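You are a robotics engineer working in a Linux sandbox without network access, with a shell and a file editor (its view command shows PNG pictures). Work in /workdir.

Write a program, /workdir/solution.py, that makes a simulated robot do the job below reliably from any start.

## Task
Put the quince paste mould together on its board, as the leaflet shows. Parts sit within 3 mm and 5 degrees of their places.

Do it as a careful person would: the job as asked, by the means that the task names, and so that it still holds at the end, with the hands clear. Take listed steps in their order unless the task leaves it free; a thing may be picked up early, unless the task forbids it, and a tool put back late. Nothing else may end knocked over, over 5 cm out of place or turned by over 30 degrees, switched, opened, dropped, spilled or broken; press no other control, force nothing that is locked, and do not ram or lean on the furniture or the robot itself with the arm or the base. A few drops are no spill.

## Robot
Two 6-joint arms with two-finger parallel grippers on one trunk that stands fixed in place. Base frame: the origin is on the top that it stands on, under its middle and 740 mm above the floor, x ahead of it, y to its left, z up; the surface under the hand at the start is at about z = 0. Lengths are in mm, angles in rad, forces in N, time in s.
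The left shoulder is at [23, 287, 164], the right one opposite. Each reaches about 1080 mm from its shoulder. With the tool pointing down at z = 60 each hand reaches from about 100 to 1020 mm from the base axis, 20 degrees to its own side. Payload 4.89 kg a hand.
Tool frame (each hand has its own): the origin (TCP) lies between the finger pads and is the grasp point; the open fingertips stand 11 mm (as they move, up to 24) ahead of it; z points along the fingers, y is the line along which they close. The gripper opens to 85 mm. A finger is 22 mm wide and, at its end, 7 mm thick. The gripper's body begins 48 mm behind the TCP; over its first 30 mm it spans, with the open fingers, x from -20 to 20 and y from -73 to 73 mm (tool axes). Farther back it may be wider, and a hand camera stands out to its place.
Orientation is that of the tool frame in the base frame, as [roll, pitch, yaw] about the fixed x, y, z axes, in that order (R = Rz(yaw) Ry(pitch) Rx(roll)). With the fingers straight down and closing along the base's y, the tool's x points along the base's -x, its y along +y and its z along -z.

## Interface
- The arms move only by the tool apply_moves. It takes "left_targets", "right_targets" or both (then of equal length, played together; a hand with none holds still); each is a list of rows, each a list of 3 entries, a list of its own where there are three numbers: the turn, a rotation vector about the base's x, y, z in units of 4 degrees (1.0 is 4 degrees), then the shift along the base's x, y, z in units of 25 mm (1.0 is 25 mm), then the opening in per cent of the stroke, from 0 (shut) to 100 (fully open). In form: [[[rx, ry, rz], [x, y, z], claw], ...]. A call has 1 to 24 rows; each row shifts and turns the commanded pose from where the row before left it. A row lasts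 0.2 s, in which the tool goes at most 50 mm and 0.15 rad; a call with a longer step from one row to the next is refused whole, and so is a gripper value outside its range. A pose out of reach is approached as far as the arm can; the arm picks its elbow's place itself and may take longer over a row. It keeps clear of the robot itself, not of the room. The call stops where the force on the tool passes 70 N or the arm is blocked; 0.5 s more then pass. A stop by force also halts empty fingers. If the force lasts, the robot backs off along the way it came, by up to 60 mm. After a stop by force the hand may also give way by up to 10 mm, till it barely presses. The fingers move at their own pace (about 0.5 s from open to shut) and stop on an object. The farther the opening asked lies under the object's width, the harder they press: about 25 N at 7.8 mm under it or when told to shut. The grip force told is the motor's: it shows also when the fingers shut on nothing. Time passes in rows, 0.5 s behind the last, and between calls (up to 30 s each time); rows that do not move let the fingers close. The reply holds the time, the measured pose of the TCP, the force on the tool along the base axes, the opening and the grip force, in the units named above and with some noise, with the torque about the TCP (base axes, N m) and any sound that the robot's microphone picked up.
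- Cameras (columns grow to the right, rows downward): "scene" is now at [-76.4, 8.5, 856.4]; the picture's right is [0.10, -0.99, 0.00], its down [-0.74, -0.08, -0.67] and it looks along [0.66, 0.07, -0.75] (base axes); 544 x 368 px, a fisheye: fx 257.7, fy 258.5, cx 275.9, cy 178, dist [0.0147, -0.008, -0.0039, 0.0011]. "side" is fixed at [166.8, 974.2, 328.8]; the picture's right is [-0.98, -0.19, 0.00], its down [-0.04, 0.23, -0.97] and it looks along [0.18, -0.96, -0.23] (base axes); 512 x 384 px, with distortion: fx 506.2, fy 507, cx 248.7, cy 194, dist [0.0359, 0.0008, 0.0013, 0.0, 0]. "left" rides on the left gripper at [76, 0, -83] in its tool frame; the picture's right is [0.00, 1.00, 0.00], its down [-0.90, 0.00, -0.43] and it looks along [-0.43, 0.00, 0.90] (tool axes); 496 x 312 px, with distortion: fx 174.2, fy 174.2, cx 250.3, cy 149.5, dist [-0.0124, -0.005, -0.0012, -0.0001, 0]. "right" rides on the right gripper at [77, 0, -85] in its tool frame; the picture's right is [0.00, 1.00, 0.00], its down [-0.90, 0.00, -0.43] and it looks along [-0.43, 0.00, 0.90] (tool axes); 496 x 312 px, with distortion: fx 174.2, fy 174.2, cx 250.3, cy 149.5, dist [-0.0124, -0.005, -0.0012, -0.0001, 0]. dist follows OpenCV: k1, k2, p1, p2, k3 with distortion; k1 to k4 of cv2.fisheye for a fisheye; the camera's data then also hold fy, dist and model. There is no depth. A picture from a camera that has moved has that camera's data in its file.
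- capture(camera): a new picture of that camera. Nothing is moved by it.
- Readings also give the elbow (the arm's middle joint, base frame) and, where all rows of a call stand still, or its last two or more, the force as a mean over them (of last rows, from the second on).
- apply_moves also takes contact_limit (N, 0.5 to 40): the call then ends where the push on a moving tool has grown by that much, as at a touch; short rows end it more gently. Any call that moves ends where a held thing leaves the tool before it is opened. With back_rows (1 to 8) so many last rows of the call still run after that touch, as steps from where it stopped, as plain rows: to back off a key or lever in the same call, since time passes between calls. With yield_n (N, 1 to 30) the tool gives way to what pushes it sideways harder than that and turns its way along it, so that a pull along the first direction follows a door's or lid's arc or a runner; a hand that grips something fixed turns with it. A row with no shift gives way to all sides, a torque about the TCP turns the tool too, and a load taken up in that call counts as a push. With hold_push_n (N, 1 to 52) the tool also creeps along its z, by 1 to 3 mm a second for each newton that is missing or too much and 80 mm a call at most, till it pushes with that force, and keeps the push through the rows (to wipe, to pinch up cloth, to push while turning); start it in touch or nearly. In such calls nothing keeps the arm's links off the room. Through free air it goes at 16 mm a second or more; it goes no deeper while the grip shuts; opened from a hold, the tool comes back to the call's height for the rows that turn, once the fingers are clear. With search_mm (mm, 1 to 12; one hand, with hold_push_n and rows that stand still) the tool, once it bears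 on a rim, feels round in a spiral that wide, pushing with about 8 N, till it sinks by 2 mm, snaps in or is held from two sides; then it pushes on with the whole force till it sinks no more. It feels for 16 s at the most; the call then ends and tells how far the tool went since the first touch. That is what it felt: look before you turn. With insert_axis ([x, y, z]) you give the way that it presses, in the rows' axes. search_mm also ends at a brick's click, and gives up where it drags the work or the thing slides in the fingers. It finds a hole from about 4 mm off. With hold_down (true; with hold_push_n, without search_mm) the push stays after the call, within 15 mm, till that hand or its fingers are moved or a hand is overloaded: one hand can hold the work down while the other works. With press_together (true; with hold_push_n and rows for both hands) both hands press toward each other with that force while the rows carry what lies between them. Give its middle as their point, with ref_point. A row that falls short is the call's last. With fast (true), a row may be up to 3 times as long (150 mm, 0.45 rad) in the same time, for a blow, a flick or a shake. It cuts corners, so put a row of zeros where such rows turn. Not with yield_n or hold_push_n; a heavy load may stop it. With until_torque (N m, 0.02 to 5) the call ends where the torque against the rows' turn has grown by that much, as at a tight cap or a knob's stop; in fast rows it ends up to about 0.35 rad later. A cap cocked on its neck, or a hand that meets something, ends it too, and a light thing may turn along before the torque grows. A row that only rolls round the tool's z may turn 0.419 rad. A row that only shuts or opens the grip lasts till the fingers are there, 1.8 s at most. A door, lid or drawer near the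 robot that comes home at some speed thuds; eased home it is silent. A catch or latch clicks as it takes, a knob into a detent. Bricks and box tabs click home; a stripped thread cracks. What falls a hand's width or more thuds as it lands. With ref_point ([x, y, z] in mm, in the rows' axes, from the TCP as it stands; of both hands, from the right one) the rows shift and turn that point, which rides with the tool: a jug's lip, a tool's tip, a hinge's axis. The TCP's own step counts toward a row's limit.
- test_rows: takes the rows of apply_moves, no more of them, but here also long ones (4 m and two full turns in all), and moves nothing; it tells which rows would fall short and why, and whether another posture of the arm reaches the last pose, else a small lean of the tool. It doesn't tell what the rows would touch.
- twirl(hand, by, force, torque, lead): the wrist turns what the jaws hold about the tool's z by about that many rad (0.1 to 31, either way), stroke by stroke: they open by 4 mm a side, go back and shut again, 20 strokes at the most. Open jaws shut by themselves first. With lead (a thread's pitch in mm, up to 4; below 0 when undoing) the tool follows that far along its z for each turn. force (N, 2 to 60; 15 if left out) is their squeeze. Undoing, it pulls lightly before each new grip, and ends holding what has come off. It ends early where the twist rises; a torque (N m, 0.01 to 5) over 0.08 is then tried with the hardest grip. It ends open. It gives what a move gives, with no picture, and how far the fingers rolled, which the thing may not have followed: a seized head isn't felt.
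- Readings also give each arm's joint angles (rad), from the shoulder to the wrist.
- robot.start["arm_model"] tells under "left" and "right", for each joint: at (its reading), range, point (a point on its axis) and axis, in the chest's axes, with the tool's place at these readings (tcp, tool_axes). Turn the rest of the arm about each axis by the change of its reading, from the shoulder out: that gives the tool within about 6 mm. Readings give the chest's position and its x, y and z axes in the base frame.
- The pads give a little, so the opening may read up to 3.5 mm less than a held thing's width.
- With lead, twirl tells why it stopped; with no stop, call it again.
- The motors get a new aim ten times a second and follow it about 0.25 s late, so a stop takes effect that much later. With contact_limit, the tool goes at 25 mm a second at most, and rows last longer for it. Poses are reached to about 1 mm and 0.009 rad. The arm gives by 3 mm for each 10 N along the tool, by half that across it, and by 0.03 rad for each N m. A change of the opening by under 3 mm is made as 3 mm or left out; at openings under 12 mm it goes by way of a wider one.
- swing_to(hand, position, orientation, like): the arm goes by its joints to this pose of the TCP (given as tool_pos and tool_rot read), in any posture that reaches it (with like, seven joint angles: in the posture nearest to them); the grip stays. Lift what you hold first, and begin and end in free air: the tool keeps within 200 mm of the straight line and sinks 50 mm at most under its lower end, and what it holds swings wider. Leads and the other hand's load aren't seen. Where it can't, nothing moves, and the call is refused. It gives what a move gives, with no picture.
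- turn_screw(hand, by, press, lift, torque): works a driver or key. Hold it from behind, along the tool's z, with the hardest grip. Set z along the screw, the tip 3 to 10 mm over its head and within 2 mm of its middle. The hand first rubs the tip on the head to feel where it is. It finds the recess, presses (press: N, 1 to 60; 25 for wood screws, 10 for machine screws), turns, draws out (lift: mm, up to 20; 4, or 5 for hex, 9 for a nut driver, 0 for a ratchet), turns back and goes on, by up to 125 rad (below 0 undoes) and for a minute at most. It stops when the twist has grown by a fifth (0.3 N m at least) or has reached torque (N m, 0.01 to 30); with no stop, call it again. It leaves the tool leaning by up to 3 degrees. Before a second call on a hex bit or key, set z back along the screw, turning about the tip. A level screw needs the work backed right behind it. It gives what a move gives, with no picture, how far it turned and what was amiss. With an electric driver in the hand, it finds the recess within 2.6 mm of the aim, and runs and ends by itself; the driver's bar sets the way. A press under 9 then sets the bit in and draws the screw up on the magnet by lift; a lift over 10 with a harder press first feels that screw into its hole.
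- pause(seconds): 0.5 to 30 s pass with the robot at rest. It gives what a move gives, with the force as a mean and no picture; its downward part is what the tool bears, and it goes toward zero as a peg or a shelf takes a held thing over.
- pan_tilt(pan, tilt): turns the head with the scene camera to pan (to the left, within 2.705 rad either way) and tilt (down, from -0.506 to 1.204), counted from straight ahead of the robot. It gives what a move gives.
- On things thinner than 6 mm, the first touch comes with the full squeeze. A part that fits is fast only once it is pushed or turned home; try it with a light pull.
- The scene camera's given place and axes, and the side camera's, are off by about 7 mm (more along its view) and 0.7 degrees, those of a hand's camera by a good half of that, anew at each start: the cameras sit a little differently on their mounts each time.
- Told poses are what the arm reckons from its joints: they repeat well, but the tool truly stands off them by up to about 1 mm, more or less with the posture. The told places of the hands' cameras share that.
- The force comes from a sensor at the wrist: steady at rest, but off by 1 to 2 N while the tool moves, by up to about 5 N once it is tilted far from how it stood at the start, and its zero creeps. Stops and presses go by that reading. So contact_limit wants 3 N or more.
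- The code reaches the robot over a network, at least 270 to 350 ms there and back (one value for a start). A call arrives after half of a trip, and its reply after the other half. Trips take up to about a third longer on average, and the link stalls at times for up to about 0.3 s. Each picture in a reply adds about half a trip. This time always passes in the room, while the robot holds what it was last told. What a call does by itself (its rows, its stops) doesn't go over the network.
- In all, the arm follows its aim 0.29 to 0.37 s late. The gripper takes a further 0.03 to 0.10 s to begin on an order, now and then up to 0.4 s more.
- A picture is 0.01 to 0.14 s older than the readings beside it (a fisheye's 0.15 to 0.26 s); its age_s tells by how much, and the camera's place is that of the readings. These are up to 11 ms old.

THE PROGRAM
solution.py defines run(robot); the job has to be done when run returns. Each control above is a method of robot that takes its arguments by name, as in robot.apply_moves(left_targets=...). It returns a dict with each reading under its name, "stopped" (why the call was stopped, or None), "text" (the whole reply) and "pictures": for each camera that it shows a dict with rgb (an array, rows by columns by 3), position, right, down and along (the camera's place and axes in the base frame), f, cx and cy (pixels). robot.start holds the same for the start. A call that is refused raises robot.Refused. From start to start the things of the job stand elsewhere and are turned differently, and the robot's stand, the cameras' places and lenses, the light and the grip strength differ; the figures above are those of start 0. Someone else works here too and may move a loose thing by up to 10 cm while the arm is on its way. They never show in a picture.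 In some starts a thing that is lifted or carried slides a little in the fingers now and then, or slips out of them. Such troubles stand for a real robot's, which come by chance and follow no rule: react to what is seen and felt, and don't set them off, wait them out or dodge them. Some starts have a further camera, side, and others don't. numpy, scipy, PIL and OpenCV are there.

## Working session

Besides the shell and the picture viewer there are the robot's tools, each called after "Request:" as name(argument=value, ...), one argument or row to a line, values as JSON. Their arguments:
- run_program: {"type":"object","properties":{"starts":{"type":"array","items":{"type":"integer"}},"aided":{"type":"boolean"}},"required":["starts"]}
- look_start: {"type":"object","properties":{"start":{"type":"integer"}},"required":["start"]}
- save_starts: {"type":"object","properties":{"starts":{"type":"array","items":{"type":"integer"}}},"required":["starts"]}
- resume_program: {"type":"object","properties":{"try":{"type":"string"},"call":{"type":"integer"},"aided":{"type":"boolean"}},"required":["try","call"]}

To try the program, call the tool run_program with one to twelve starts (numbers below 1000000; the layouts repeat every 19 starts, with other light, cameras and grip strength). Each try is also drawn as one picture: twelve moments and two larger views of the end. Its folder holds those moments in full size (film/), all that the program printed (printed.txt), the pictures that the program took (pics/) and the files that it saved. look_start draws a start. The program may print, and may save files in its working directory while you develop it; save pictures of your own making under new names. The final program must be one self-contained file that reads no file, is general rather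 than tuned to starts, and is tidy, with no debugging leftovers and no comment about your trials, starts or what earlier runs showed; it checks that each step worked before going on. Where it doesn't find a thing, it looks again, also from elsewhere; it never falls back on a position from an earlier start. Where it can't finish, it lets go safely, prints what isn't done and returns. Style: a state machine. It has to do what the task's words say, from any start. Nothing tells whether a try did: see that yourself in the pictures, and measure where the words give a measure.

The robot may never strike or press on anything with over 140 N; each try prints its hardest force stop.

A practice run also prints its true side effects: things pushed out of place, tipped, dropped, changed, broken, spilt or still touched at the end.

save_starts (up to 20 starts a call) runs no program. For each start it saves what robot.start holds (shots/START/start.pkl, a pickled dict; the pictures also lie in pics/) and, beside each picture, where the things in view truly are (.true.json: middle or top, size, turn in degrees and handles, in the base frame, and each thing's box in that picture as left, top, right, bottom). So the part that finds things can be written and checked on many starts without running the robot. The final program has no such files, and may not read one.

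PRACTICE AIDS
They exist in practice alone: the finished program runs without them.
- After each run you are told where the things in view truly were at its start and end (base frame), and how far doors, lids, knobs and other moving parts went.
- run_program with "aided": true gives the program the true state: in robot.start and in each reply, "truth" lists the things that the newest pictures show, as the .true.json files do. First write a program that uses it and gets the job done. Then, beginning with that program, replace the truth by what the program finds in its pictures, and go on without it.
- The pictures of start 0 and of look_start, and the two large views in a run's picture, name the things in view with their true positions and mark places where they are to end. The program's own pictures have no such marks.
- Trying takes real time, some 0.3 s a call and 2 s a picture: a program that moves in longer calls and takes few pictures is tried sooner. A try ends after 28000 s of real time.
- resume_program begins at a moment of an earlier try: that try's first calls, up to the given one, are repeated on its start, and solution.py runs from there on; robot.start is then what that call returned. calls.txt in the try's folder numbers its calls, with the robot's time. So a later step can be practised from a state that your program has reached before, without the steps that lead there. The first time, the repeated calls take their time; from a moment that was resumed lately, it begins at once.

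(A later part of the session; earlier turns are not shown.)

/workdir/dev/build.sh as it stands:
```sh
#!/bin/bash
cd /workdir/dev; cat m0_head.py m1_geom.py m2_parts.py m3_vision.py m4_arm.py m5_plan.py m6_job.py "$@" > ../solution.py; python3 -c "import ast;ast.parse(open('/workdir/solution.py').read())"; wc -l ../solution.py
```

```bash
cd /workdir/dev; cat m6_job.py | head -420
```

```text
# ---------------------------------------------------------------- the job

KIT = ('leaflet', 'board', 'long_rack', 'lid', 'short_rack', 'bar', 'bar')
HEAD_POSES = ((0, 1.2), (0, 1.0), (0.35, 1.1), (-0.35, 1.1))
ENTRY_DEPTH = dict(side=14, wall=62, bar=24, lid=6)
SEATED_WITHIN = dict(side=3, wall=10, bar=6, lid=3)  # Below any height at which the part can catch.
MAX_SETBACKS = 14
MAX_STATES = 160

# How far a pose may be off, along and about x, y and z.
ROUGHLY = (6, 6, 0, 0, 0, 0.06)
CLOSELY = (1, 1, 0, 0, 0, 0.005)
ANYHOW = (3, 3, 2, 0.03, 0.03, 0.03)
IN_FINGERS = (1.5, 0.7, 1.5, 0.004, 0.01, 0.005)
ON_MOUNT = (4, 4, 4, 0.008, 0.008, 0.008)

# Where a hand looks from: quarter turns from a thing's length, height over it, offset to the side.
CALIBRATION_TOUR = ((0, 250, 0), (0, 130, 60), (1, 150, -60), (2, 130, 60), (2, 250, -60), (-1, 150, 60))
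INSPECTION_TOUR = ((1, 130, 0), (0, 130, 50))
CHECK_TOUR = ((0, 130, 70), (0, 130, -70))
SEARCH_TOUR = ((0, 240, 0), (0, 170, 80), (1, 170, 80), (1, 170, -80), (2, 170, 80))


class State(enum.Enum):
    SURVEY = enum.auto()
    CHOOSE = enum.auto()
    INSPECT = enum.auto()
    PICK = enum.auto()
    HAND_OVER = enum.auto()
    INSERT = enum.auto()
    CHECK = enum.auto()
    SEARCH = enum.auto()
    DRAG = enum.auto()
    BACK_OFF = enum.auto()
    FINISH = enum.auto()


class Plan(NamedTuple):
    """Which hand takes which part, and how."""
    cost: float
    arm: Arm
    part: Thing
    symmetry: np.ndarray
    lean: np.ndarray
    grip: Grip

    @property
    def tool(self):
        return self.part.pose @ self.symmetry @ self.lean @ self.grip.tool


class Job:
    def __init__(self, robot):
        self.link = Link(robot)
        self.arms = [Arm(self.link, name) for name in ('left', 'right')]
        self.table = self.board = None
        self.things = []
        self.part = self.plan = None
        self.failed_plans = []
        self.views = []

    def run(self):
        state, setbacks = State.SURVEY, 0
        for _ in range(MAX_STATES):
            try:
                state = getattr(self, state.name.lower())()
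            except Hitch as hitch:
                print(f'{state.name}: {hitch}')
                if self.plan and not isinstance(hitch, Slipped):
                    self.failed_plans.append(self.plan)
                state, setbacks = State.BACK_OFF, setbacks + 1
            if state is None:
                return
            if setbacks > MAX_SETBACKS:
                break
        self.give_up()

    # ------------------------------------------------------------ states

    def survey(self):
        """Finds the things with the head camera."""
        missing = list(KIT)
        self.things = []
        for view in self.head_views():
            self.table = find_table(view)
            for kind in list(missing):
                thing = Thing(kind, LEAFLET_LEAN if kind == 'leaflet' else np.eye(4), RACK_SEATS.get(kind, ()))
                search = self.search_for(thing, [view])
                if search.settle([search.sweep(self.table)], ROUGHLY).good:
                    self.things.append(thing)
                    missing.remove(kind)
            if not missing:
                break
        if 'board' in missing:
            raise Hitch('the board is not in view')
        self.board = next(thing for thing in self.things if thing.kind == 'board')
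        return State.CHOOSE

    def choose(self):
        """Picks the part for the next step, the hand and the grip."""
        if not self.steps_left:
            return State.FINISH
        parts = [self.part] if self.part else self.parts_for(self.seat.kind)
        self.plan = self.best_plan(parts)
        if not self.plan and self.part:
            return State.DRAG
        if not self.plan:
            self.attend_to(parts[0] if parts else Thing(self.seat.kind, self.board.pose))
            return State.SEARCH
        self.arm = self.plan.arm
        needed = [self.arm] if self.plan.grip.from_top else self.arms
        for arm in needed:
            if not arm.calibrated:
                self.calibrate(arm)
                return State.CHOOSE
        return State.INSPECT

    def inspect(self):
        """Measures the part and its neighbours from near by."""
        arm, part = self.arm, self.plan.part
        rack, seat = self.rack_of(part)
        views = self.tour(arm, part, INSPECTION_TOUR)
        self.refresh(views)
        if rack:
            part.pose = rack.pose @ seat.pose
        self.attend_to(part)
        if not self.measure(part, views):
            return State.SEARCH
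        self.views, self.plan = views, self.best_plan([part])
        ready = self.plan and self.plan.arm is arm and (self.plan.grip.from_top or self.other(arm).calibrated)
        return State.PICK if ready else State.CHOOSE

    def pick(self):
        """Has a last look at the part, grips it and lifts it clear."""
        arm, part, grip = self.arm, self.part, self.plan.grip
        arm.open(grip.opening)
        self.travel(arm, grip.backed(self.plan.tool))
        view, before = arm.view(), part.pose
        if not self.search_for(part, [view]).settle([before], ANYHOW).good or gap_between(before, part.pose)[0] > 8:
            part.pose = before
            raise Hitch(f'the {part.kind} is not where it was')
        self.measure(part, self.views + [view])
        arm.go([grip.backed(self.plan.tool)])
        if arm.feel(self.plan.tool, 6):
            raise Hitch(f'the hand has touched something on its way to the {part.kind}')
        arm.shut_on(grip.width)
        arm.hold = inverse(grip.tool)
        self.lift(arm)
        return State.INSERT if grip.from_top else State.HAND_OVER

    def hand_over(self):
        """Passes a part that could not be taken from its top to the other hand, which does."""
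        giver, taker = self.arm, self.other(self.arm)
        with contextlib.suppress(NoWay):
            self.travel(giver, giver.from_polar(0, 300, 180, giver.polar(giver.pose)[3]))
        self.measure_hold(giver, giver.view())
        for meeting, grip in itertools.islice(self.meetings(giver, taker), 8):
            try:
                self.travel(giver, meeting @ inverse(giver.hold))
                taker.open(grip.opening)
                self.travel(taker, grip.backed(meeting @ grip.tool) @ frame((0, 0, -20)))
                break
            except NoWay:
                continue
        else:
            raise Hitch('the hands cannot meet')
        self.measure_hold(giver, giver.view())
        if taker.feel(giver.pose @ giver.hold @ grip.tool, 6):
            raise Hitch('the hands have touched')
        taker.shut_on(grip.width, excess=8)
        taker.hold, self.arm = inverse(grip.tool), taker
        giver.open(self.plan.grip.opening)
        giver.go([self.plan.grip.backed(giver.pose) @ frame((0, 0, -40))])
        self.park(giver)
        return State.INSERT

    def insert(self):
        """Carries the part over its seat, lines it up by sight and lowers it by feel."""
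        arm = self.arm
        for _ in range(4):
            self.travel(arm, self.hover_pose(arm.hold))
            view = arm.view()
            self.measure_hold(arm, view)
            self.measure_board([view])
            put = self.put_pose(arm.hold)
            if np.linalg.norm(put[:2, 3] - arm.pose[:2, 3]) > 8:
                continue
            if self.lower(arm, put):
                self.release(arm)
                return State.CHECK
            self.lift(arm)
        raise Hitch(f'the {self.seat.kind} does not go in')

    def check(self):
        """Makes sure that the part sits in its place."""
        self.part.pose = self.board.pose @ self.seat.pose
        views = self.tour(self.arm, self.part, CHECK_TOUR)
        self.measure_board(views)
        if self.search_for(self.part, views).settle([self.board.pose @ self.seat.pose], ANYHOW).good and self.book():
            return State.CHOOSE
        return State.SEARCH

    def search(self):
        """Looks for a part that has fallen or is not where it was thought to be."""
        part = self.part
        self.things = self.besides(part)
        for spot in self.hiding_places(part):
            arm = min(self.arms, key=lambda arm: (not self.sees(arm, spot), arm is not self.arm))
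            if not arm.calibrated:
                self.calibrate(arm)
            self.arm = arm
            views = self.tour(arm, Thing(part.kind, upright(*spot, 0, yaw_of(self.board.pose))), SEARCH_TOUR)
            self.refresh(views)
            if self.locate(part, views, spot):
                self.things.append(part)
                self.book()
                return State.CHOOSE
        raise Hitch(f'the {part.kind} is not to be found')

    def drag(self):
        """Drags a part that no hand can grip, under the fingertips, to where there is more room."""
        part = self.part
        for arm, tool, shift in itertools.islice(self.drags(part), 16):
            self.park(self.other(arm))
            arm.open(0)
            try:
                self.travel(arm, raised(tool, 25))
            except NoWay:
                continue
            if not arm.feel(raised(tool, -8), 4, step=2) or arm.height > tool[2, 3] + 5:
                raise Hitch(f'the {part.kind} is not where it was')
            arm.press_down(8)
            arm.play([frame(shift) @ arm.pose], step=7, hold_push_n=8, insert_axis=[0, 0, -1])
            part.pose = frame(shift) @ part.pose
            arm.go([raised(arm.pose, 100)])
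            return State.SEARCH
        raise Hitch(f'no hand can take the {part.kind}')

    def back_off(self):
        """Gets both hands empty and clear after a hitch."""
        self.plan = None
        for arm in sorted(self.arms, key=lambda arm: arm.held_width is not None):
            if arm.hold is not None:
                self.part.pose = arm.pose @ arm.hold
            if arm.held_width is not None:
                self.put_down(arm)
            elif not arm.parked:
                self.release(arm)
        if self.board is None:
            return State.SURVEY
        return State.SEARCH if self.part else State.CHOOSE

    def finish(self):
        for arm in self.arms:
            self.park(arm)
        print('The mould is together.')

    def give_up(self):
        for step in (self.back_off, *[functools.partial(self.park, arm) for arm in self.arms]):
            try:
                step()
            except Hitch as hitch:
                print(f'While letting go: {hitch}')
        print('Not in place:', ', '.join(seat.kind for seat in self.steps_left) or 'nothing')

    # ------------------------------------------------------------ what is known

    @property
    def steps_left(self):
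        return [seat for seat in STEPS if self.board is None or seat not in self.board.load]

    @property
    def seat(self):
        return self.steps_left[0]

    def other(self, arm):
        return self.arms[arm is self.arms[0]]

    def besides(self, thing):
        return [other for other in self.things if other is not thing]

    def spots_near(self, point, radius):
        return self.table[np.linalg.norm(self.table[:, :2] - point[:2], axis=1) < radius]

    def parts_for(self, kind):
        """The loose parts of a kind or, if there are none, those in the racks."""
        return ([thing for thing in self.things if thing.kind == kind]
                or [Thing(kind, rack.pose @ seat.pose) for rack in self.besides(self.board)
                    for seat in rack.load if seat.kind == kind])

    def rack_of(self, part):
        for rack in self.besides(self.board):
            for seat in rack.load:
                if np.allclose(rack.pose @ seat.pose, part.pose):
                    return rack, seat
        return None, None

    def attend_to(self, part):
        """From now on the part is a thing of its own, and the one to be seen through."""
        rack, seat = self.rack_of(part)
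        if rack:
            rack.load = tuple(other for other in rack.load if other != seat)
        self.things, self.part = self.besides(part) + [part], part

    def put_pose(self, hold):
        return self.board.pose @ self.seat.pose @ inverse(hold)

    def hover_pose(self, hold):
        return raised(self.put_pose(hold), self.board.shape.size[2] + 22 - self.seat.z)

    def book(self):
        """Counts the part as done if it sits in a free seat of its kind."""
        part = self.part
        for seat, symmetry in itertools.product(self.steps_left, symmetries(part.kind)):
            errors = (apply(part.pose @ symmetry, part.shape.corners)
                      - apply(self.board.pose @ seat.pose, part.shape.corners))
            if seat.kind == part.kind and errors[:, 2].max() < 2.5 and np.abs(errors).max() < 3.5:
                self.board.load += (seat,)
                self.things = self.besides(part)
                self.part, self.plan, self.failed_plans = None, None, []
                return True
        return False

    # ------------------------------------------------------------ looking

    def search_for(self, thing, views):
        return Search(thing, views, self.besides(thing), self.table)

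    def head_views(self):
        for arm in self.arms:
            self.park(arm)
        for pan, tilt in HEAD_POSES:
            self.link.call('pan_tilt', pan=pan, tilt=tilt)
            self.link.call('pause', seconds=0.5)
            yield View(self.link.picture('scene'))

    @staticmethod
    def sees(arm, spot):
        return 200 < arm.polar(frame((*spot, 0)))[1] < 740

    def tour(self, arm, thing, stations):
        """Pictures of a thing from those of the stations that the hand gets to."""
        self.park(self.other(arm))
        arm.open(arm.STROKE)
        top = apply(thing.pose, thing.shape.corners)[:, 2].max()
        heading, twist = arm.polar(frame(thing.middle))[0], arm.polar(arm.pose)[3]
        yaw = min(yaw_of(thing.pose) + np.array([0, np.pi]), key=lambda yaw: abs(wrap(yaw - heading) - twist))
        views = []
        for quarters, height, aside in stations:
            for about, ahead in ((0, 35), (np.pi, 35), (0, -35), (np.pi, -35)):
                try:
                    self.travel(arm, upright(*thing.middle[:2], top + height, yaw + quarters * np.pi / 2)
                                @ upright(0, aside, 0, about) @ frame((ahead, 0, 0)) @ FINGERS_DOWN, margin=15)
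                except NoWay:
                    continue
                views.append(arm.view())
                break
        if len(views) < len(stations) / 2:
            raise Hitch(f'the {arm.name} hand gets no view of the {thing.kind}')
        return views

    def calibrate(self, arm):
        """Finds from views of the board how the hand's camera truly sits."""
        board, before = self.board, self.board.pose
        views = self.tour(arm, board, CALIBRATION_TOUR[:1])
        self.follow(board, views)
        if not self.other(arm).calibrated:
            for thing in self.besides(board):
                thing.pose = frame(board.pose[:3, 3] - before[:3, 3]) @ thing.pose
        views += self.tour(arm, board, CALIBRATION_TOUR[1:])
        align(board, views, self.besides(board), ROUGHLY, (20, *FAR, 1.5), mount_spread=ON_MOUNT)
        if self.search_for(board, views).support().edges < 0.7:
            raise Hitch('the board does not fit its pictures')
        arm.mount, arm.calibrated = inverse(views[0].told) @ views[0].pose, True
        self.refresh(views)

    def follow(self, thing, views):
        """Brings the pose of a thing up to date where the pictures show that it is off."""
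        search, before = self.search_for(thing, views), thing.pose
        spots, old = self.spots_near(thing.middle, 150), search.support()
        if old.extent < 60 or old.sure:
            return
        new = search.settle([before], ROUGHLY, FAR)
        if not new.good:
            new = search.settle([search.sweep(spots)], ROUGHLY, FAR)
        distance = min(np.linalg.norm(view.eye - thing.middle) for view in views)
        shift = np.abs(apply(thing.pose, thing.shape.corners) - apply(before, thing.shape.corners)).max()
        if not new.good or new.merit < old.merit or shift < (distance - 180) / 20:
            thing.pose = before

    def refresh(self, views):
        for thing in self.things:
            self.follow(thing, views)

    def measure(self, part, views):
        good = self.search_for(part, views).settle([part.pose], ANYHOW).good
        part.pose = levelled(part)
        return good

    def measure_board(self, views):
        self.follow(self.board, views)
        if not self.search_for(self.board, views).settle([self.board.pose], CLOSELY).good:
            raise Hitch('the board is not where it was')

    def measure_hold(self, arm, view):
        """Finds how the part sits in the fingers; it may have slid down."""
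        tool, part = arm.pose, self.part
        search = self.search_for(part, [view])
        as_gripped, pose = search.settle([tool @ arm.hold], IN_FINGERS, pivot=tool), part.pose
        support = search.settle([raised(tool @ arm.hold, -by) for by in (3, 6, 9, 12, 16)], IN_FINGERS, pivot=tool)
        if support.total < as_gripped.total + 0.1:
            support, part.pose = as_gripped, pose
        if not support.good:
            raise Hitch(f'the {part.kind} sits askew in the fingers')
        arm.hold = inverse(tool) @ part.pose

    def hiding_places(self, part):
```

```bash
cd /workdir/dev; sed -n '420,640p' m6_job.py
```

```text
    def hiding_places(self, part):
        """Where it was last, where the head camera sees the like of it, then all over the table."""
        yield part.middle[:2]
        for view in itertools.islice(self.head_views(), 2):
            align(self.board, [view], self.besides(self.board), (0,) * 6, FAR, mount_spread=ON_MOUNT)
            search = self.search_for(part, [view])
            search.settle(search.anywhere_near(self.table), ROUGHLY)
            yield part.middle[:2]
        yield from np.array(list(itertools.product((450, 200), (0, 300, -300))), float)

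    def locate(self, part, views, spot):
        search = self.search_for(part, views)
        seats = [holder.pose @ seat.pose for holder in self.things for seat in SEATS.get(holder.kind, ())
                 if seat.kind == part.kind and seat not in holder.load]
        search.settle(seats + search.anywhere_near(self.spots_near(spot, 200)), ANYHOW, (6, *NEAR))
        if not search.settle([part.pose @ turned for turned in box_turns(part.kind)], ANYHOW).good:
            return False
        part.pose = levelled(part)
        return True

    # ------------------------------------------------------------ planning

    def room(self, arm):
        for holder in self.arms:
            if holder.held_width is not None:
                self.part.pose = holder.pose @ holder.hold
        return Room(arm, self.other(arm), self.things if arm.held_width is None else self.besides(self.part))

    def plans(self, parts):
        """Ways to take one of the parts, the easiest first."""
        plans = []
        for part, arm in itertools.product(parts, self.arms):
            middle = frame(part.shape.middle)
            reach = arm.polar(part.pose)[1]
            effort = (np.linalg.norm(part.middle - self.board.middle) / 200 + max(reach - 600, 0) / 100
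                      + 0.5 * (arm is not self.arm))
            rolls = (0,) if self.rack_of(part)[0] else (0, 0.16, -0.16)
            for symmetry, roll in itertools.product(symmetries(part.kind), rolls):
                lean = middle @ frame(rotation=turn([roll, 0, 0])) @ inverse(middle)
                for grip in grips_on(part.kind):
                    tool = part.pose @ symmetry @ lean @ grip.tool
                    tilt = np.arccos(np.clip(-tool[2, 2], -1, 1))
                    if tilt > 0.95 or not arm.in_range(tool):
                        continue
                    cost = effort + grip.cost + 3 * tilt + 10 * abs(roll) + 0.1 * abs(arm.polar(tool)[3])
                    cost += sum(1.5 + 1.5 * (plan.grip is grip) for plan in self.failed_plans if plan.arm is arm)
                    cost += 0.2 * abs(arm.polar(self.put_pose(inverse(grip.tool)))[3]) if grip.from_top else 8
                    plans.append(Plan(cost, arm, part, symmetry, lean, grip))
        return sorted(plans, key=lambda plan: plan.cost)

    def best_plan(self, parts):
        refusals = {arm: 0 for arm in self.arms}
        rooms = {arm: Room(arm, self.other(arm), self.things, other_parks=True) for arm in self.arms}
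        for plan in self.plans(parts):
            arm, grip, tool = plan.arm, plan.grip, plan.tool
            way_in = [grip.backed(tool), tool @ frame((0, 0, -grip.depth / 2)), tool]
            if refusals[arm] > 10 or rooms[arm].gaps(way_in, hand_shell(grip.opening)).min() < 2:
                continue
            if not (self.can_insert(arm, grip) if grip.from_top else any(self.second_grips(self.other(arm), grip))):
                continue
            self.park(self.other(arm))
            if self.has_way(plan):
                return plan
            refusals[arm] += 1
        return None

    def has_way(self, plan):
        """Whether the hand gets to the part, and with it to the seat."""
        arm, grip, hold = plan.arm, plan.grip, inverse(plan.grip.tool)
        try:
            path = self.room(arm).route(grip.backed(plan.tool), hand_shell(grip.opening))
            path += [plan.tool, raised(plan.tool, 100)]
            if grip.from_top:
                room = Room(arm, self.other(arm), self.besides(plan.part))
                path = room.route(self.hover_pose(hold), loaded_shell(plan.part.kind, hold, grip.width), lead=path)
                path.append(self.put_pose(hold))
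        except NoWay:
            return False
        return arm.reaches(path)

    def can_insert(self, arm, grip):
        put = self.put_pose(inverse(grip.tool))
        fixtures = [thing for thing in self.things if thing.kind in ('board', 'leaflet')]
        room = Room(arm, self.other(arm), fixtures, other_parks=True)
        return arm.in_range(put) and room.gaps([put, raised(put, 40)], hand_shell(round(grip.width) + 8)).min() > 2

    def second_grips(self, taker, first):
        return (grip for grip in grips_on(self.seat.kind)
                if grip.from_top and grip.cost < 3 and hands_fit(first, grip) and self.can_insert(taker, grip))

    def meetings(self, giver, taker):
        """Poses of the part, over free table where possible, at which both hands lean alike."""
        spots = self.spots_near(self.board.middle, 320)[::17]
        freedom = np.min([thing.distance(spots + (0, 0, 15)) for thing in self.besides(self.part)], axis=0)
        spots = spots[np.argsort(np.abs(spots[:, 1]) / 2 + np.abs(spots[:, 0] - 350) / 4 - np.minimum(freedom, 80))]
        grips = list(itertools.islice(self.second_grips(taker, self.plan.grip), 2))
        for spot, grip, swing in itertools.product(spots[:40], grips, (0, 0.5, -0.5)):
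            ways = np.array([giver.hold[2, :3], grip.tool[:3, 2]])
            half = np.arccos(ways[0] @ ways[1]) / 2
            wanted = [(0, -arm.side * np.sin(half), -np.cos(half)) for arm in (giver, taker)]
            rotation = turn([0, 0, swing]) @ Rotation.align_vectors(wanted, ways)[0].as_matrix()
            meeting = frame(spot + (0, 0, 200), rotation) @ frame(-self.part.shape.middle)
            if giver.in_range(meeting @ inverse(giver.hold)):
                with contextlib.suppress(NoWay):
                    Room(taker, giver, self.besides(self.part)).route(meeting @ grip.tool, hand_shell(grip.opening), 20)
                    yield meeting, grip

    def roomier_places(self, part):
        """Shifts that slide the part, without pushing its neighbours, to where a hand fits round it."""
        def distances(points, shifts):
            return np.min([thing.distance(points + shifts[:, None]) for thing in self.besides(part)], axis=0)

        points, results = part_shell(part.kind, part.pose)[::3], []
        points[:, 2] = points[:, 2].clip(points[:, 2].min() + 2)
        grips = sorted(grips_on(part.kind), key=lambda grip: grip.cost + 30 * (part.pose @ grip.tool)[2, 2])[:24]
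        hands = [(apply(part.pose @ grip.tool, hand_shell(grip.opening)[::3]), grip.cost) for grip in grips]
        for angle in np.r_[yaw_of(self.board.pose) + np.arange(16) * np.pi / 8, yaw_of(part.pose) + (0, np.pi)]:
            shifts = np.arange(0, 350, 20)[:, None] * turn([0, 0, angle])[:, 0]
            overlaps = (distances(points, shifts) < -1).sum(1)
            on_table = [len(self.spots_near(part.middle + shift, 50)) > 70 for shift in shifts]
            shifts = shifts[1:][np.logical_and.accumulate((overlaps <= 1.2 * overlaps[0]) & on_table)[1:]]
            ease = np.max([distances(hand, shifts).min(1, initial=15) - cost for hand, cost in hands], axis=0)
            results += zip(np.linalg.norm(shifts, axis=1) / 30 - ease, shifts)
        return [shift for _, shift in sorted(results, key=lambda result: result[0])]

    def drags(self, part):
        """Which hand can press on the part's top, in what pose, and slide it by how much."""
        up = part.pose[2, :3]
        top = part.middle + (0, 0, np.min(part.shape.size / 2 / np.maximum(np.abs(up), 1e-6)) + finger_tips(0))
        arms = sorted(self.arms, key=lambda arm: not self.sees(arm, part.middle[:2]))
        for shift, arm, quarters in itertools.product(self.roomier_places(part), arms, range(4)):
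            tool = upright(*top, yaw_of(self.board.pose) + quarters * np.pi / 2) @ FINGERS_DOWN
            track = [frame(share * shift) @ tool for share in np.linspace(0, 1, 6)]
            room = Room(arm, self.other(arm), self.besides(part), other_parks=True)
            if all(map(arm.in_range, track)) and room.gaps(track, hand_shell(0)).min() > 3:
                yield arm, tool, shift

    # ------------------------------------------------------------ moving

    def body(self, arm):
        """Points on the hand and on what it holds."""
        if arm.held_width is None:
            return hand_shell(round(arm.opening))
        return loaded_shell(self.part.kind, arm.hold, arm.held_width)

    def travel(self, arm, goal, margin=2):
        arm.go(self.room(arm).route(goal, self.body(arm), margin))

    def park(self, arm):
        if arm.parked:
            return
        if not self.things:
            arm.go([at_height(arm.pose, max(arm.height, 400))])
        arm.go(self.room(arm).route(arm.ready_pose, self.body(arm)) + arm.arc(arm.ready_pose, arm.park_pose))

    def lift(self, arm):
        """Lifts the part, gently at first, till it hangs clear of everything."""
        start, points = arm.pose, part_shell(self.part.kind, arm.hold)
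        poses = [start] + [raised(start, height) for height in range(60, 170, 10)]
        first_clear = self.room(arm).gaps(poses, points).clip(max=20).argmax()
        if first_clear > 0:
            if arm.feel(raised(start, 16), 25):
                raise Stuck(f'the {self.part.kind} is stuck')
            arm.go([poses[first_clear]], step=25)

    def lower(self, arm, put):
        """Lowers the part and tells whether it went in. Where it catches, it is tried a little farther
        along its length, then pressed, then felt round with."""
        kind, along = self.seat.kind, (self.board.pose @ self.seat.pose)[:3, 0]
        seated = put[2, 3] + SEATED_WITHIN[kind]
        for shift in (0, 1.2, -1.2, 2.4, -2.4, 0):
            goal = frame(shift * along) @ put
            above = raised(goal, ENTRY_DEPTH[kind] + 10)
            arm.go([at_height(arm.pose, max(arm.height, above[2, 3])), above], step=15)
            if not arm.feel(raised(goal, 2), 5, step=2) or arm.height < seated + 1:
                break
        height = np.inf
        while put[2, 3] + 1 < arm.height < height - 1.5:
            height = arm.height
            arm.press_down(10)
        if arm.height > seated:
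            arm.press_down(12, search_mm=3)
        return arm.height < seated

    def release(self, arm):
        """Opens the fingers a little and draws the hand back."""
        arm.open(arm.reading('width') + 10)
        arm.play([arm.pose @ frame((0, 0, -55))], step=25)

    def put_down(self, arm):
        """Sets the part down on a free spot of the table, else where it is."""
        part = self.part
        with contextlib.suppress(Stuck):
            self.lift(arm)
            self.find_room_for(part, arm)
        arm.feel(at_height(arm.pose, 0), 6)
        part.pose = arm.pose @ arm.hold
        self.release(arm)

    def find_room_for(self, part, arm):
        """Carries the part to over the nearest free spot, with a face of it level."""
        room, body = self.room(arm), self.body(arm)
        down = np.eye(3)[np.abs(arm.hold[2, :3]).argmax()]
        down = part.pose[:3, :3] @ down * np.sign(arm.hold[2, :3] @ down)
        rotation = Rotation.align_vectors([(0, 0, -1)], [down])[0].as_matrix() @ part.pose[:3, :3]
        height = np.abs(rotation[2]) @ part.shape.size / 2
        spots = self.spots_near(part.middle, 300)[::7]
        for spot in spots[np.argsort(np.linalg.norm(spots - part.middle, axis=1))]:
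            tool = frame(spot + (0, 0, height), rotation) @ frame(-part.shape.middle) @ inverse(arm.hold)
            if room.gaps([raised(tool, 25)], body)[0] > 24 and room.gaps([raised(tool, 10)], body)[0] > 10:
                with contextlib.suppress(NoWay):
                    return self.travel(arm, raised(tool, 30))


def run(robot):
    Job(robot).run()
```

```bash
cd /workdir; dev/build.sh d7_dev.py
```

```text
1685 ../solution.py
```

Request:
run_program(
  starts=[114,116,118,119,121,122,124,126],
  aided=true,
)

```text
start 114: the program ran to its end; ended at 678 s after 418 calls; force stops 0; side effects: none; picture: runs/028_start114/film.png
truly, at the start (base frame, mm): mould side middle [295.0, 351.0, 47.0], turned -77.0 degrees; mould side middle [233.0, 336.0, 47.0], turned 103.0 degrees; cross wall middle [316.0, -232.0, 43.0], turned -26.0 degrees; cross wall middle [294.0, -277.0, 43.0], turned -26.0 degrees; cross wall middle [272.0, -322.0, 43.0], turned -26.0 degrees; dark tie bar middle [515.0, -78.0, 21.0], turned 130.0 degrees; dark tie bar middle [504.0, -261.0, 21.0], turned -177.0 degrees; mould lid middle [550.0, 405.0, 19.0], turned 80.0 degrees; leaflet middle [682.0, 25.0, 133.0], turned -91.0 degrees; short rack middle [294.0, -277.0, 13.0], turned -26.0 degrees; mould board middle [360.0, 50.0, 17.0], turned -90.0 degrees
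truly, at the end (base frame, mm): mould side middle [320.0, 50.0, 55.0], turned 90.0 degrees; mould side middle [403.0, 50.0, 55.0], turned -90.0 degrees; cross wall middle [362.0, 50.0, 59.0], turned 0.0 degrees; cross wall middle [362.0, 130.0, 59.0], turned 0.0 degrees; cross wall middle [362.0, -30.0, 59.0], turned 0.0 degrees; dark tie bar middle [361.0, 162.0, 87.0], turned 180.0 degrees; dark tie bar middle [362.0, -62.0, 87.0], turned -180.0 degrees; mould lid middle [362.0, 50.0, 103.0], turned -90.0 degrees
The mould is together.

start 116: the program ran to its end; ended at 593 s after 373 calls; force stops 0; side effects: none; picture: runs/028_start116/film.png
truly, at the start (base frame, mm): mould side middle [376.0, 326.0, 47.0], turned -88.0 degrees; mould side middle [312.0, 324.0, 47.0], turned 92.0 degrees; cross wall middle [192.0, -194.0, 43.0], turned 4.0 degrees; cross wall middle [196.0, -243.0, 43.0], turned 4.0 degrees; cross wall middle [199.0, -293.0, 43.0], turned 4.0 degrees; dark tie bar middle [417.0, -49.0, 21.0], turned 88.0 degrees; dark tie bar middle [295.0, -295.0, 21.0], turned -110.0 degrees; mould lid middle [596.0, 270.0, 19.0], turned 26.0 degrees; leaflet middle [601.0, -90.0, 133.0], turned -84.0 degrees; mould board middle [310.0, 0.0, 17.0], turned -90.0 degrees; long rack middle [344.0, 325.0, 13.0], turned -88.0 degrees
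truly, at the end (base frame, mm): mould side middle [269.0, 0.0, 55.0], turned 90.0 degrees; mould side middle [352.0, 0.0, 55.0], turned -90.0 degrees; cross wall middle [311.0, 0.0, 59.0], turned 0.0 degrees; cross wall middle [311.0, -80.0, 59.0], turned 0.0 degrees; cross wall middle [311.0, 80.0, 59.0], turned 0.0 degrees; dark tie bar middle [311.0, -112.0, 87.0], turned -180.0 degrees; dark tie bar middle [310.0, 113.0, 87.0], turned 180.0 degrees; mould lid middle [311.0, 0.0, 103.0], turned -90.0 degrees
The mould is together.

start 118: the program ran to its end; ended at 570 s after 367 calls; force stops 0; side effects: none; picture: runs/028_start118/film.png
truly, at the start (base frame, mm): mould side middle [277.0, 253.0, 47.0], turned -93.0 degrees; mould side middle [213.0, 256.0, 47.0], turned 87.0 degrees; cross wall middle [294.0, -273.0, 43.0], turned -9.0 degrees; cross wall middle [287.0, -323.0, 43.0], turned -9.0 degrees; cross wall middle [279.0, -372.0, 43.0], turned -9.0 degrees; dark tie bar middle [104.0, -261.0, 21.0], turned -55.0 degrees; dark tie bar middle [379.0, -308.0, 21.0], turned 109.0 degrees; mould lid middle [469.0, 312.0, 19.0], turned -100.0 degrees; leaflet middle [580.0, -46.0, 133.0], turned -100.0 degrees; mould board middle [310.0, -50.0, 17.0], turned -90.0 degrees; short rack middle [287.0, -323.0, 13.0], turned -9.0 degrees; long rack middle [245.0, 254.0, 13.0], turned -93.0 degrees
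truly, at the end (base frame, mm): mould side middle [354.0, -52.0, 55.0], turned -90.0 degrees; mould side middle [270.0, -52.0, 55.0], turned 90.0 degrees; cross wall middle [313.0, -52.0, 59.0], turned 0.0 degrees; cross wall middle [312.0, -132.0, 59.0], turned 0.0 degrees; cross wall middle [313.0, 28.0, 59.0], turned 0.0 degrees; dark tie bar middle [312.0, 60.0, 87.0], turned 0.0 degrees; dark tie bar middle [312.0, -164.0, 87.0], turned 180.0 degrees; mould lid middle [313.0, -52.0, 103.0], turned 90.0 degrees
The mould is together.

start 119: the program ran to its end; ended at 529 s after 365 calls; force stops 0; side effects: none; picture: runs/028_start119/film.png
truly, at the start (base frame, mm): mould side middle [299.0, 249.0, 47.0], turned -80.0 degrees; mould side middle [236.0, 239.0, 47.0], turned 100.0 degrees; cross wall middle [359.0, -320.0, 43.0], turned -10.0 degrees; cross wall middle [350.0, -369.0, 43.0], turned -10.0 degrees; cross wall middle [342.0, -418.0, 43.0], turned -10.0 degrees; dark tie bar middle [362.0, -562.0, 21.0], turned -31.0 degrees; dark tie bar middle [469.0, -270.0, 21.0], turned 91.0 degrees; mould lid middle [578.0, 295.0, 19.0], turned -75.0 degrees; mould board middle [360.0, -100.0, 17.0], turned -90.0 degrees; leaflet middle [641.0, -232.0, 133.0], turned -89.0 degrees; short rack middle [350.0, -369.0, 13.0], turned -10.0 degrees; long rack middle [267.0, 244.0, 13.0], turned -80.0 degrees
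truly, at the end (base frame, mm): mould side middle [402.0, -100.0, 55.0], turned -90.0 degrees; mould side middle [319.0, -100.0, 55.0], turned 90.0 degrees; cross wall middle [361.0, -100.0, 59.0], turned 0.0 degrees; cross wall middle [361.0, -180.0, 59.0], turned 0.0 degrees; cross wall middle [360.0, -20.0, 59.0], turned 0.0 degrees; dark tie bar middle [360.0, 12.0, 87.0], turned 0.0 degrees; dark tie bar middle [361.0, -212.0, 87.0], turned 0.0 degrees; mould lid middle [360.0, -101.0, 103.0], turned -90.0 degrees
The mould is together.

start 121: the program ran to its end; ended at 582 s after 382 calls; force stops 0; side effects: none; picture: runs/028_start121/film.png
truly, at the start (base frame, mm): mould side middle [297.0, 312.0, 47.0], turned -84.0 degrees; mould side middle [234.0, 305.0, 47.0], turned 96.0 degrees; cross wall middle [164.0, -258.0, 43.0], turned 36.0 degrees; cross wall middle [194.0, -298.0, 43.0], turned 36.0 degrees; cross wall middle [223.0, -339.0, 43.0], turned 36.0 degrees; dark tie bar middle [148.0, 23.0, 21.0], turned 134.0 degrees; dark tie bar middle [438.0, -280.0, 21.0], turned -107.0 degrees; mould lid middle [619.0, 221.0, 19.0], turned -149.0 degrees; leaflet middle [616.0, -102.0, 133.0], turned -85.0 degrees; mould board middle [310.0, 0.0, 17.0], turned -90.0 degrees; short rack middle [194.0, -298.0, 13.0], turned 36.0 degrees
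truly, at the end (base frame, mm): mould side middle [352.0, 0.0, 55.0], turned -90.0 degrees; mould side middle [268.0, 0.0, 55.0], turned 90.0 degrees; cross wall middle [310.0, -1.0, 59.0], turned -180.0 degrees; cross wall middle [310.0, -81.0, 59.0], turned -180.0 degrees; cross wall middle [310.0, 79.0, 59.0], turned -180.0 degrees; dark tie bar middle [310.0, -112.0, 87.0], turned 180.0 degrees; dark tie bar middle [310.0, 112.0, 87.0], turned 180.0 degrees; mould lid middle [310.0, -1.0, 103.0], turned 90.0 degrees
The mould is together.

start 122: the program ran to its end; ended at 576 s after 386 calls; force stops 0; side effects: none; picture: runs/028_start122/film.png
truly, at the start (base frame, mm): mould side middle [405.0, 283.0, 47.0], turned -85.0 degrees; mould side middle [341.0, 278.0, 47.0], turned 95.0 degrees; cross wall middle [203.0, -201.0, 43.0], turned 2.0 degrees; cross wall middle [205.0, -251.0, 43.0], turned 2.0 degrees; cross wall middle [208.0, -301.0, 43.0], turned 2.0 degrees; dark tie bar middle [304.0, -333.0, 21.0], turned -89.0 degrees; dark tie bar middle [395.0, -327.0, 21.0], turned -43.0 degrees; mould lid middle [571.0, 376.0, 19.0], turned 21.0 degrees; leaflet middle [592.0, -32.0, 133.0], turned -89.0 degrees; mould board middle [360.0, -50.0, 17.0], turned -90.0 degrees; long rack middle [373.0, 280.0, 13.0], turned -85.0 degrees
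truly, at the end (base frame, mm): mould side middle [402.0, -50.0, 55.0], turned -90.0 degrees; mould side middle [319.0, -50.0, 55.0], turned 90.0 degrees; cross wall middle [361.0, -50.0, 59.0], turned 0.0 degrees; cross wall middle [361.0, 30.0, 59.0], turned 0.0 degrees; cross wall middle [360.0, -130.0, 59.0], turned 0.0 degrees; dark tie bar middle [361.0, -162.0, 87.0], turned 0.0 degrees; dark tie bar middle [360.0, 62.0, 87.0], turned 0.0 degrees; mould lid middle [361.0, -50.0, 103.0], turned -89.0 degrees
The mould is together.

start 124: the program ran to its end; ended at 664 s after 421 calls; force stops 0; side effects: none; picture: runs/028_start124/film.png
truly, at the start (base frame, mm): mould side middle [340.0, 391.0, 47.0], turned -103.0 degrees; mould side middle [277.0, 405.0, 47.0], turned 77.0 degrees; cross wall middle [208.0, -233.0, 43.0], turned -14.0 degrees; cross wall middle [196.0, -281.0, 43.0], turned -14.0 degrees; cross wall middle [184.0, -330.0, 43.0], turned -14.0 degrees; dark tie bar middle [371.0, 22.0, 21.0], turned 92.0 degrees; dark tie bar middle [402.0, -253.0, 21.0], turned -88.0 degrees; mould lid middle [455.0, 466.0, 19.0], turned 92.0 degrees; long rack middle [309.0, 398.0, 13.0], turned -103.0 degrees; short rack middle [196.0, -281.0, 13.0], turned -14.0 degrees; leaflet middle [507.0, 55.0, 133.0], turned -87.0 degrees
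truly, at the end (base frame, mm): mould side middle [219.0, 51.0, 55.0], turned 90.0 degrees; mould side middle [302.0, 50.0, 55.0], turned -90.0 degrees; cross wall middle [260.0, 50.0, 59.0], turned 0.0 degrees; cross wall middle [260.0, 131.0, 59.0], turned 0.0 degrees; cross wall middle [260.0, -30.0, 59.0], turned 180.0 degrees; dark tie bar middle [260.0, 162.0, 87.0], turned 180.0 degrees; dark tie bar middle [260.0, -61.0, 87.0], turned 180.0 degrees; mould lid middle [261.0, 51.0, 103.0], turned 90.0 degrees
PICK: the lid is not where it was
The mould is together.

start 126: the program ran to its end; ended at 545 s after 372 calls; force stops 0; side effects: none; picture: runs/028_start126/film.png
truly, at the start (base frame, mm): mould side middle [339.0, 265.0, 47.0], turned -86.0 degrees; mould side middle [276.0, 261.0, 47.0], turned 94.0 degrees; cross wall middle [231.0, -259.0, 43.0], turned 31.0 degrees; cross wall middle [258.0, -302.0, 43.0], turned 31.0 degrees; cross wall middle [284.0, -345.0, 43.0], turned 31.0 degrees; dark tie bar middle [221.0, -130.0, 21.0], turned 118.0 degrees; dark tie bar middle [418.0, -407.0, 21.0], turned -38.0 degrees; mould lid middle [636.0, 284.0, 19.0], turned 130.0 degrees; leaflet middle [559.0, -98.0, 133.0], turned -93.0 degrees; mould board middle [360.0, -50.0, 17.0], turned -90.0 degrees; long rack middle [307.0, 263.0, 13.0], turned -86.0 degrees; short rack middle [258.0, -302.0, 13.0], turned 31.0 degrees
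truly, at the end (base frame, mm): mould side middle [319.0, -50.0, 55.0], turned 90.0 degrees; mould side middle [402.0, -50.0, 55.0], turned -90.0 degrees; cross wall middle [360.0, -50.0, 59.0], turned 0.0 degrees; cross wall middle [360.0, 30.0, 59.0], turned 0.0 degrees; cross wall middle [360.0, -130.0, 59.0], turned 0.0 degrees; dark tie bar middle [361.0, 62.0, 87.0], turned 0.0 degrees; dark tie bar middle [360.0, -162.0, 87.0], turned 0.0 degrees; mould lid middle [361.0, -50.0, 103.0], turned 90.0 degrees
The mould is together.
```

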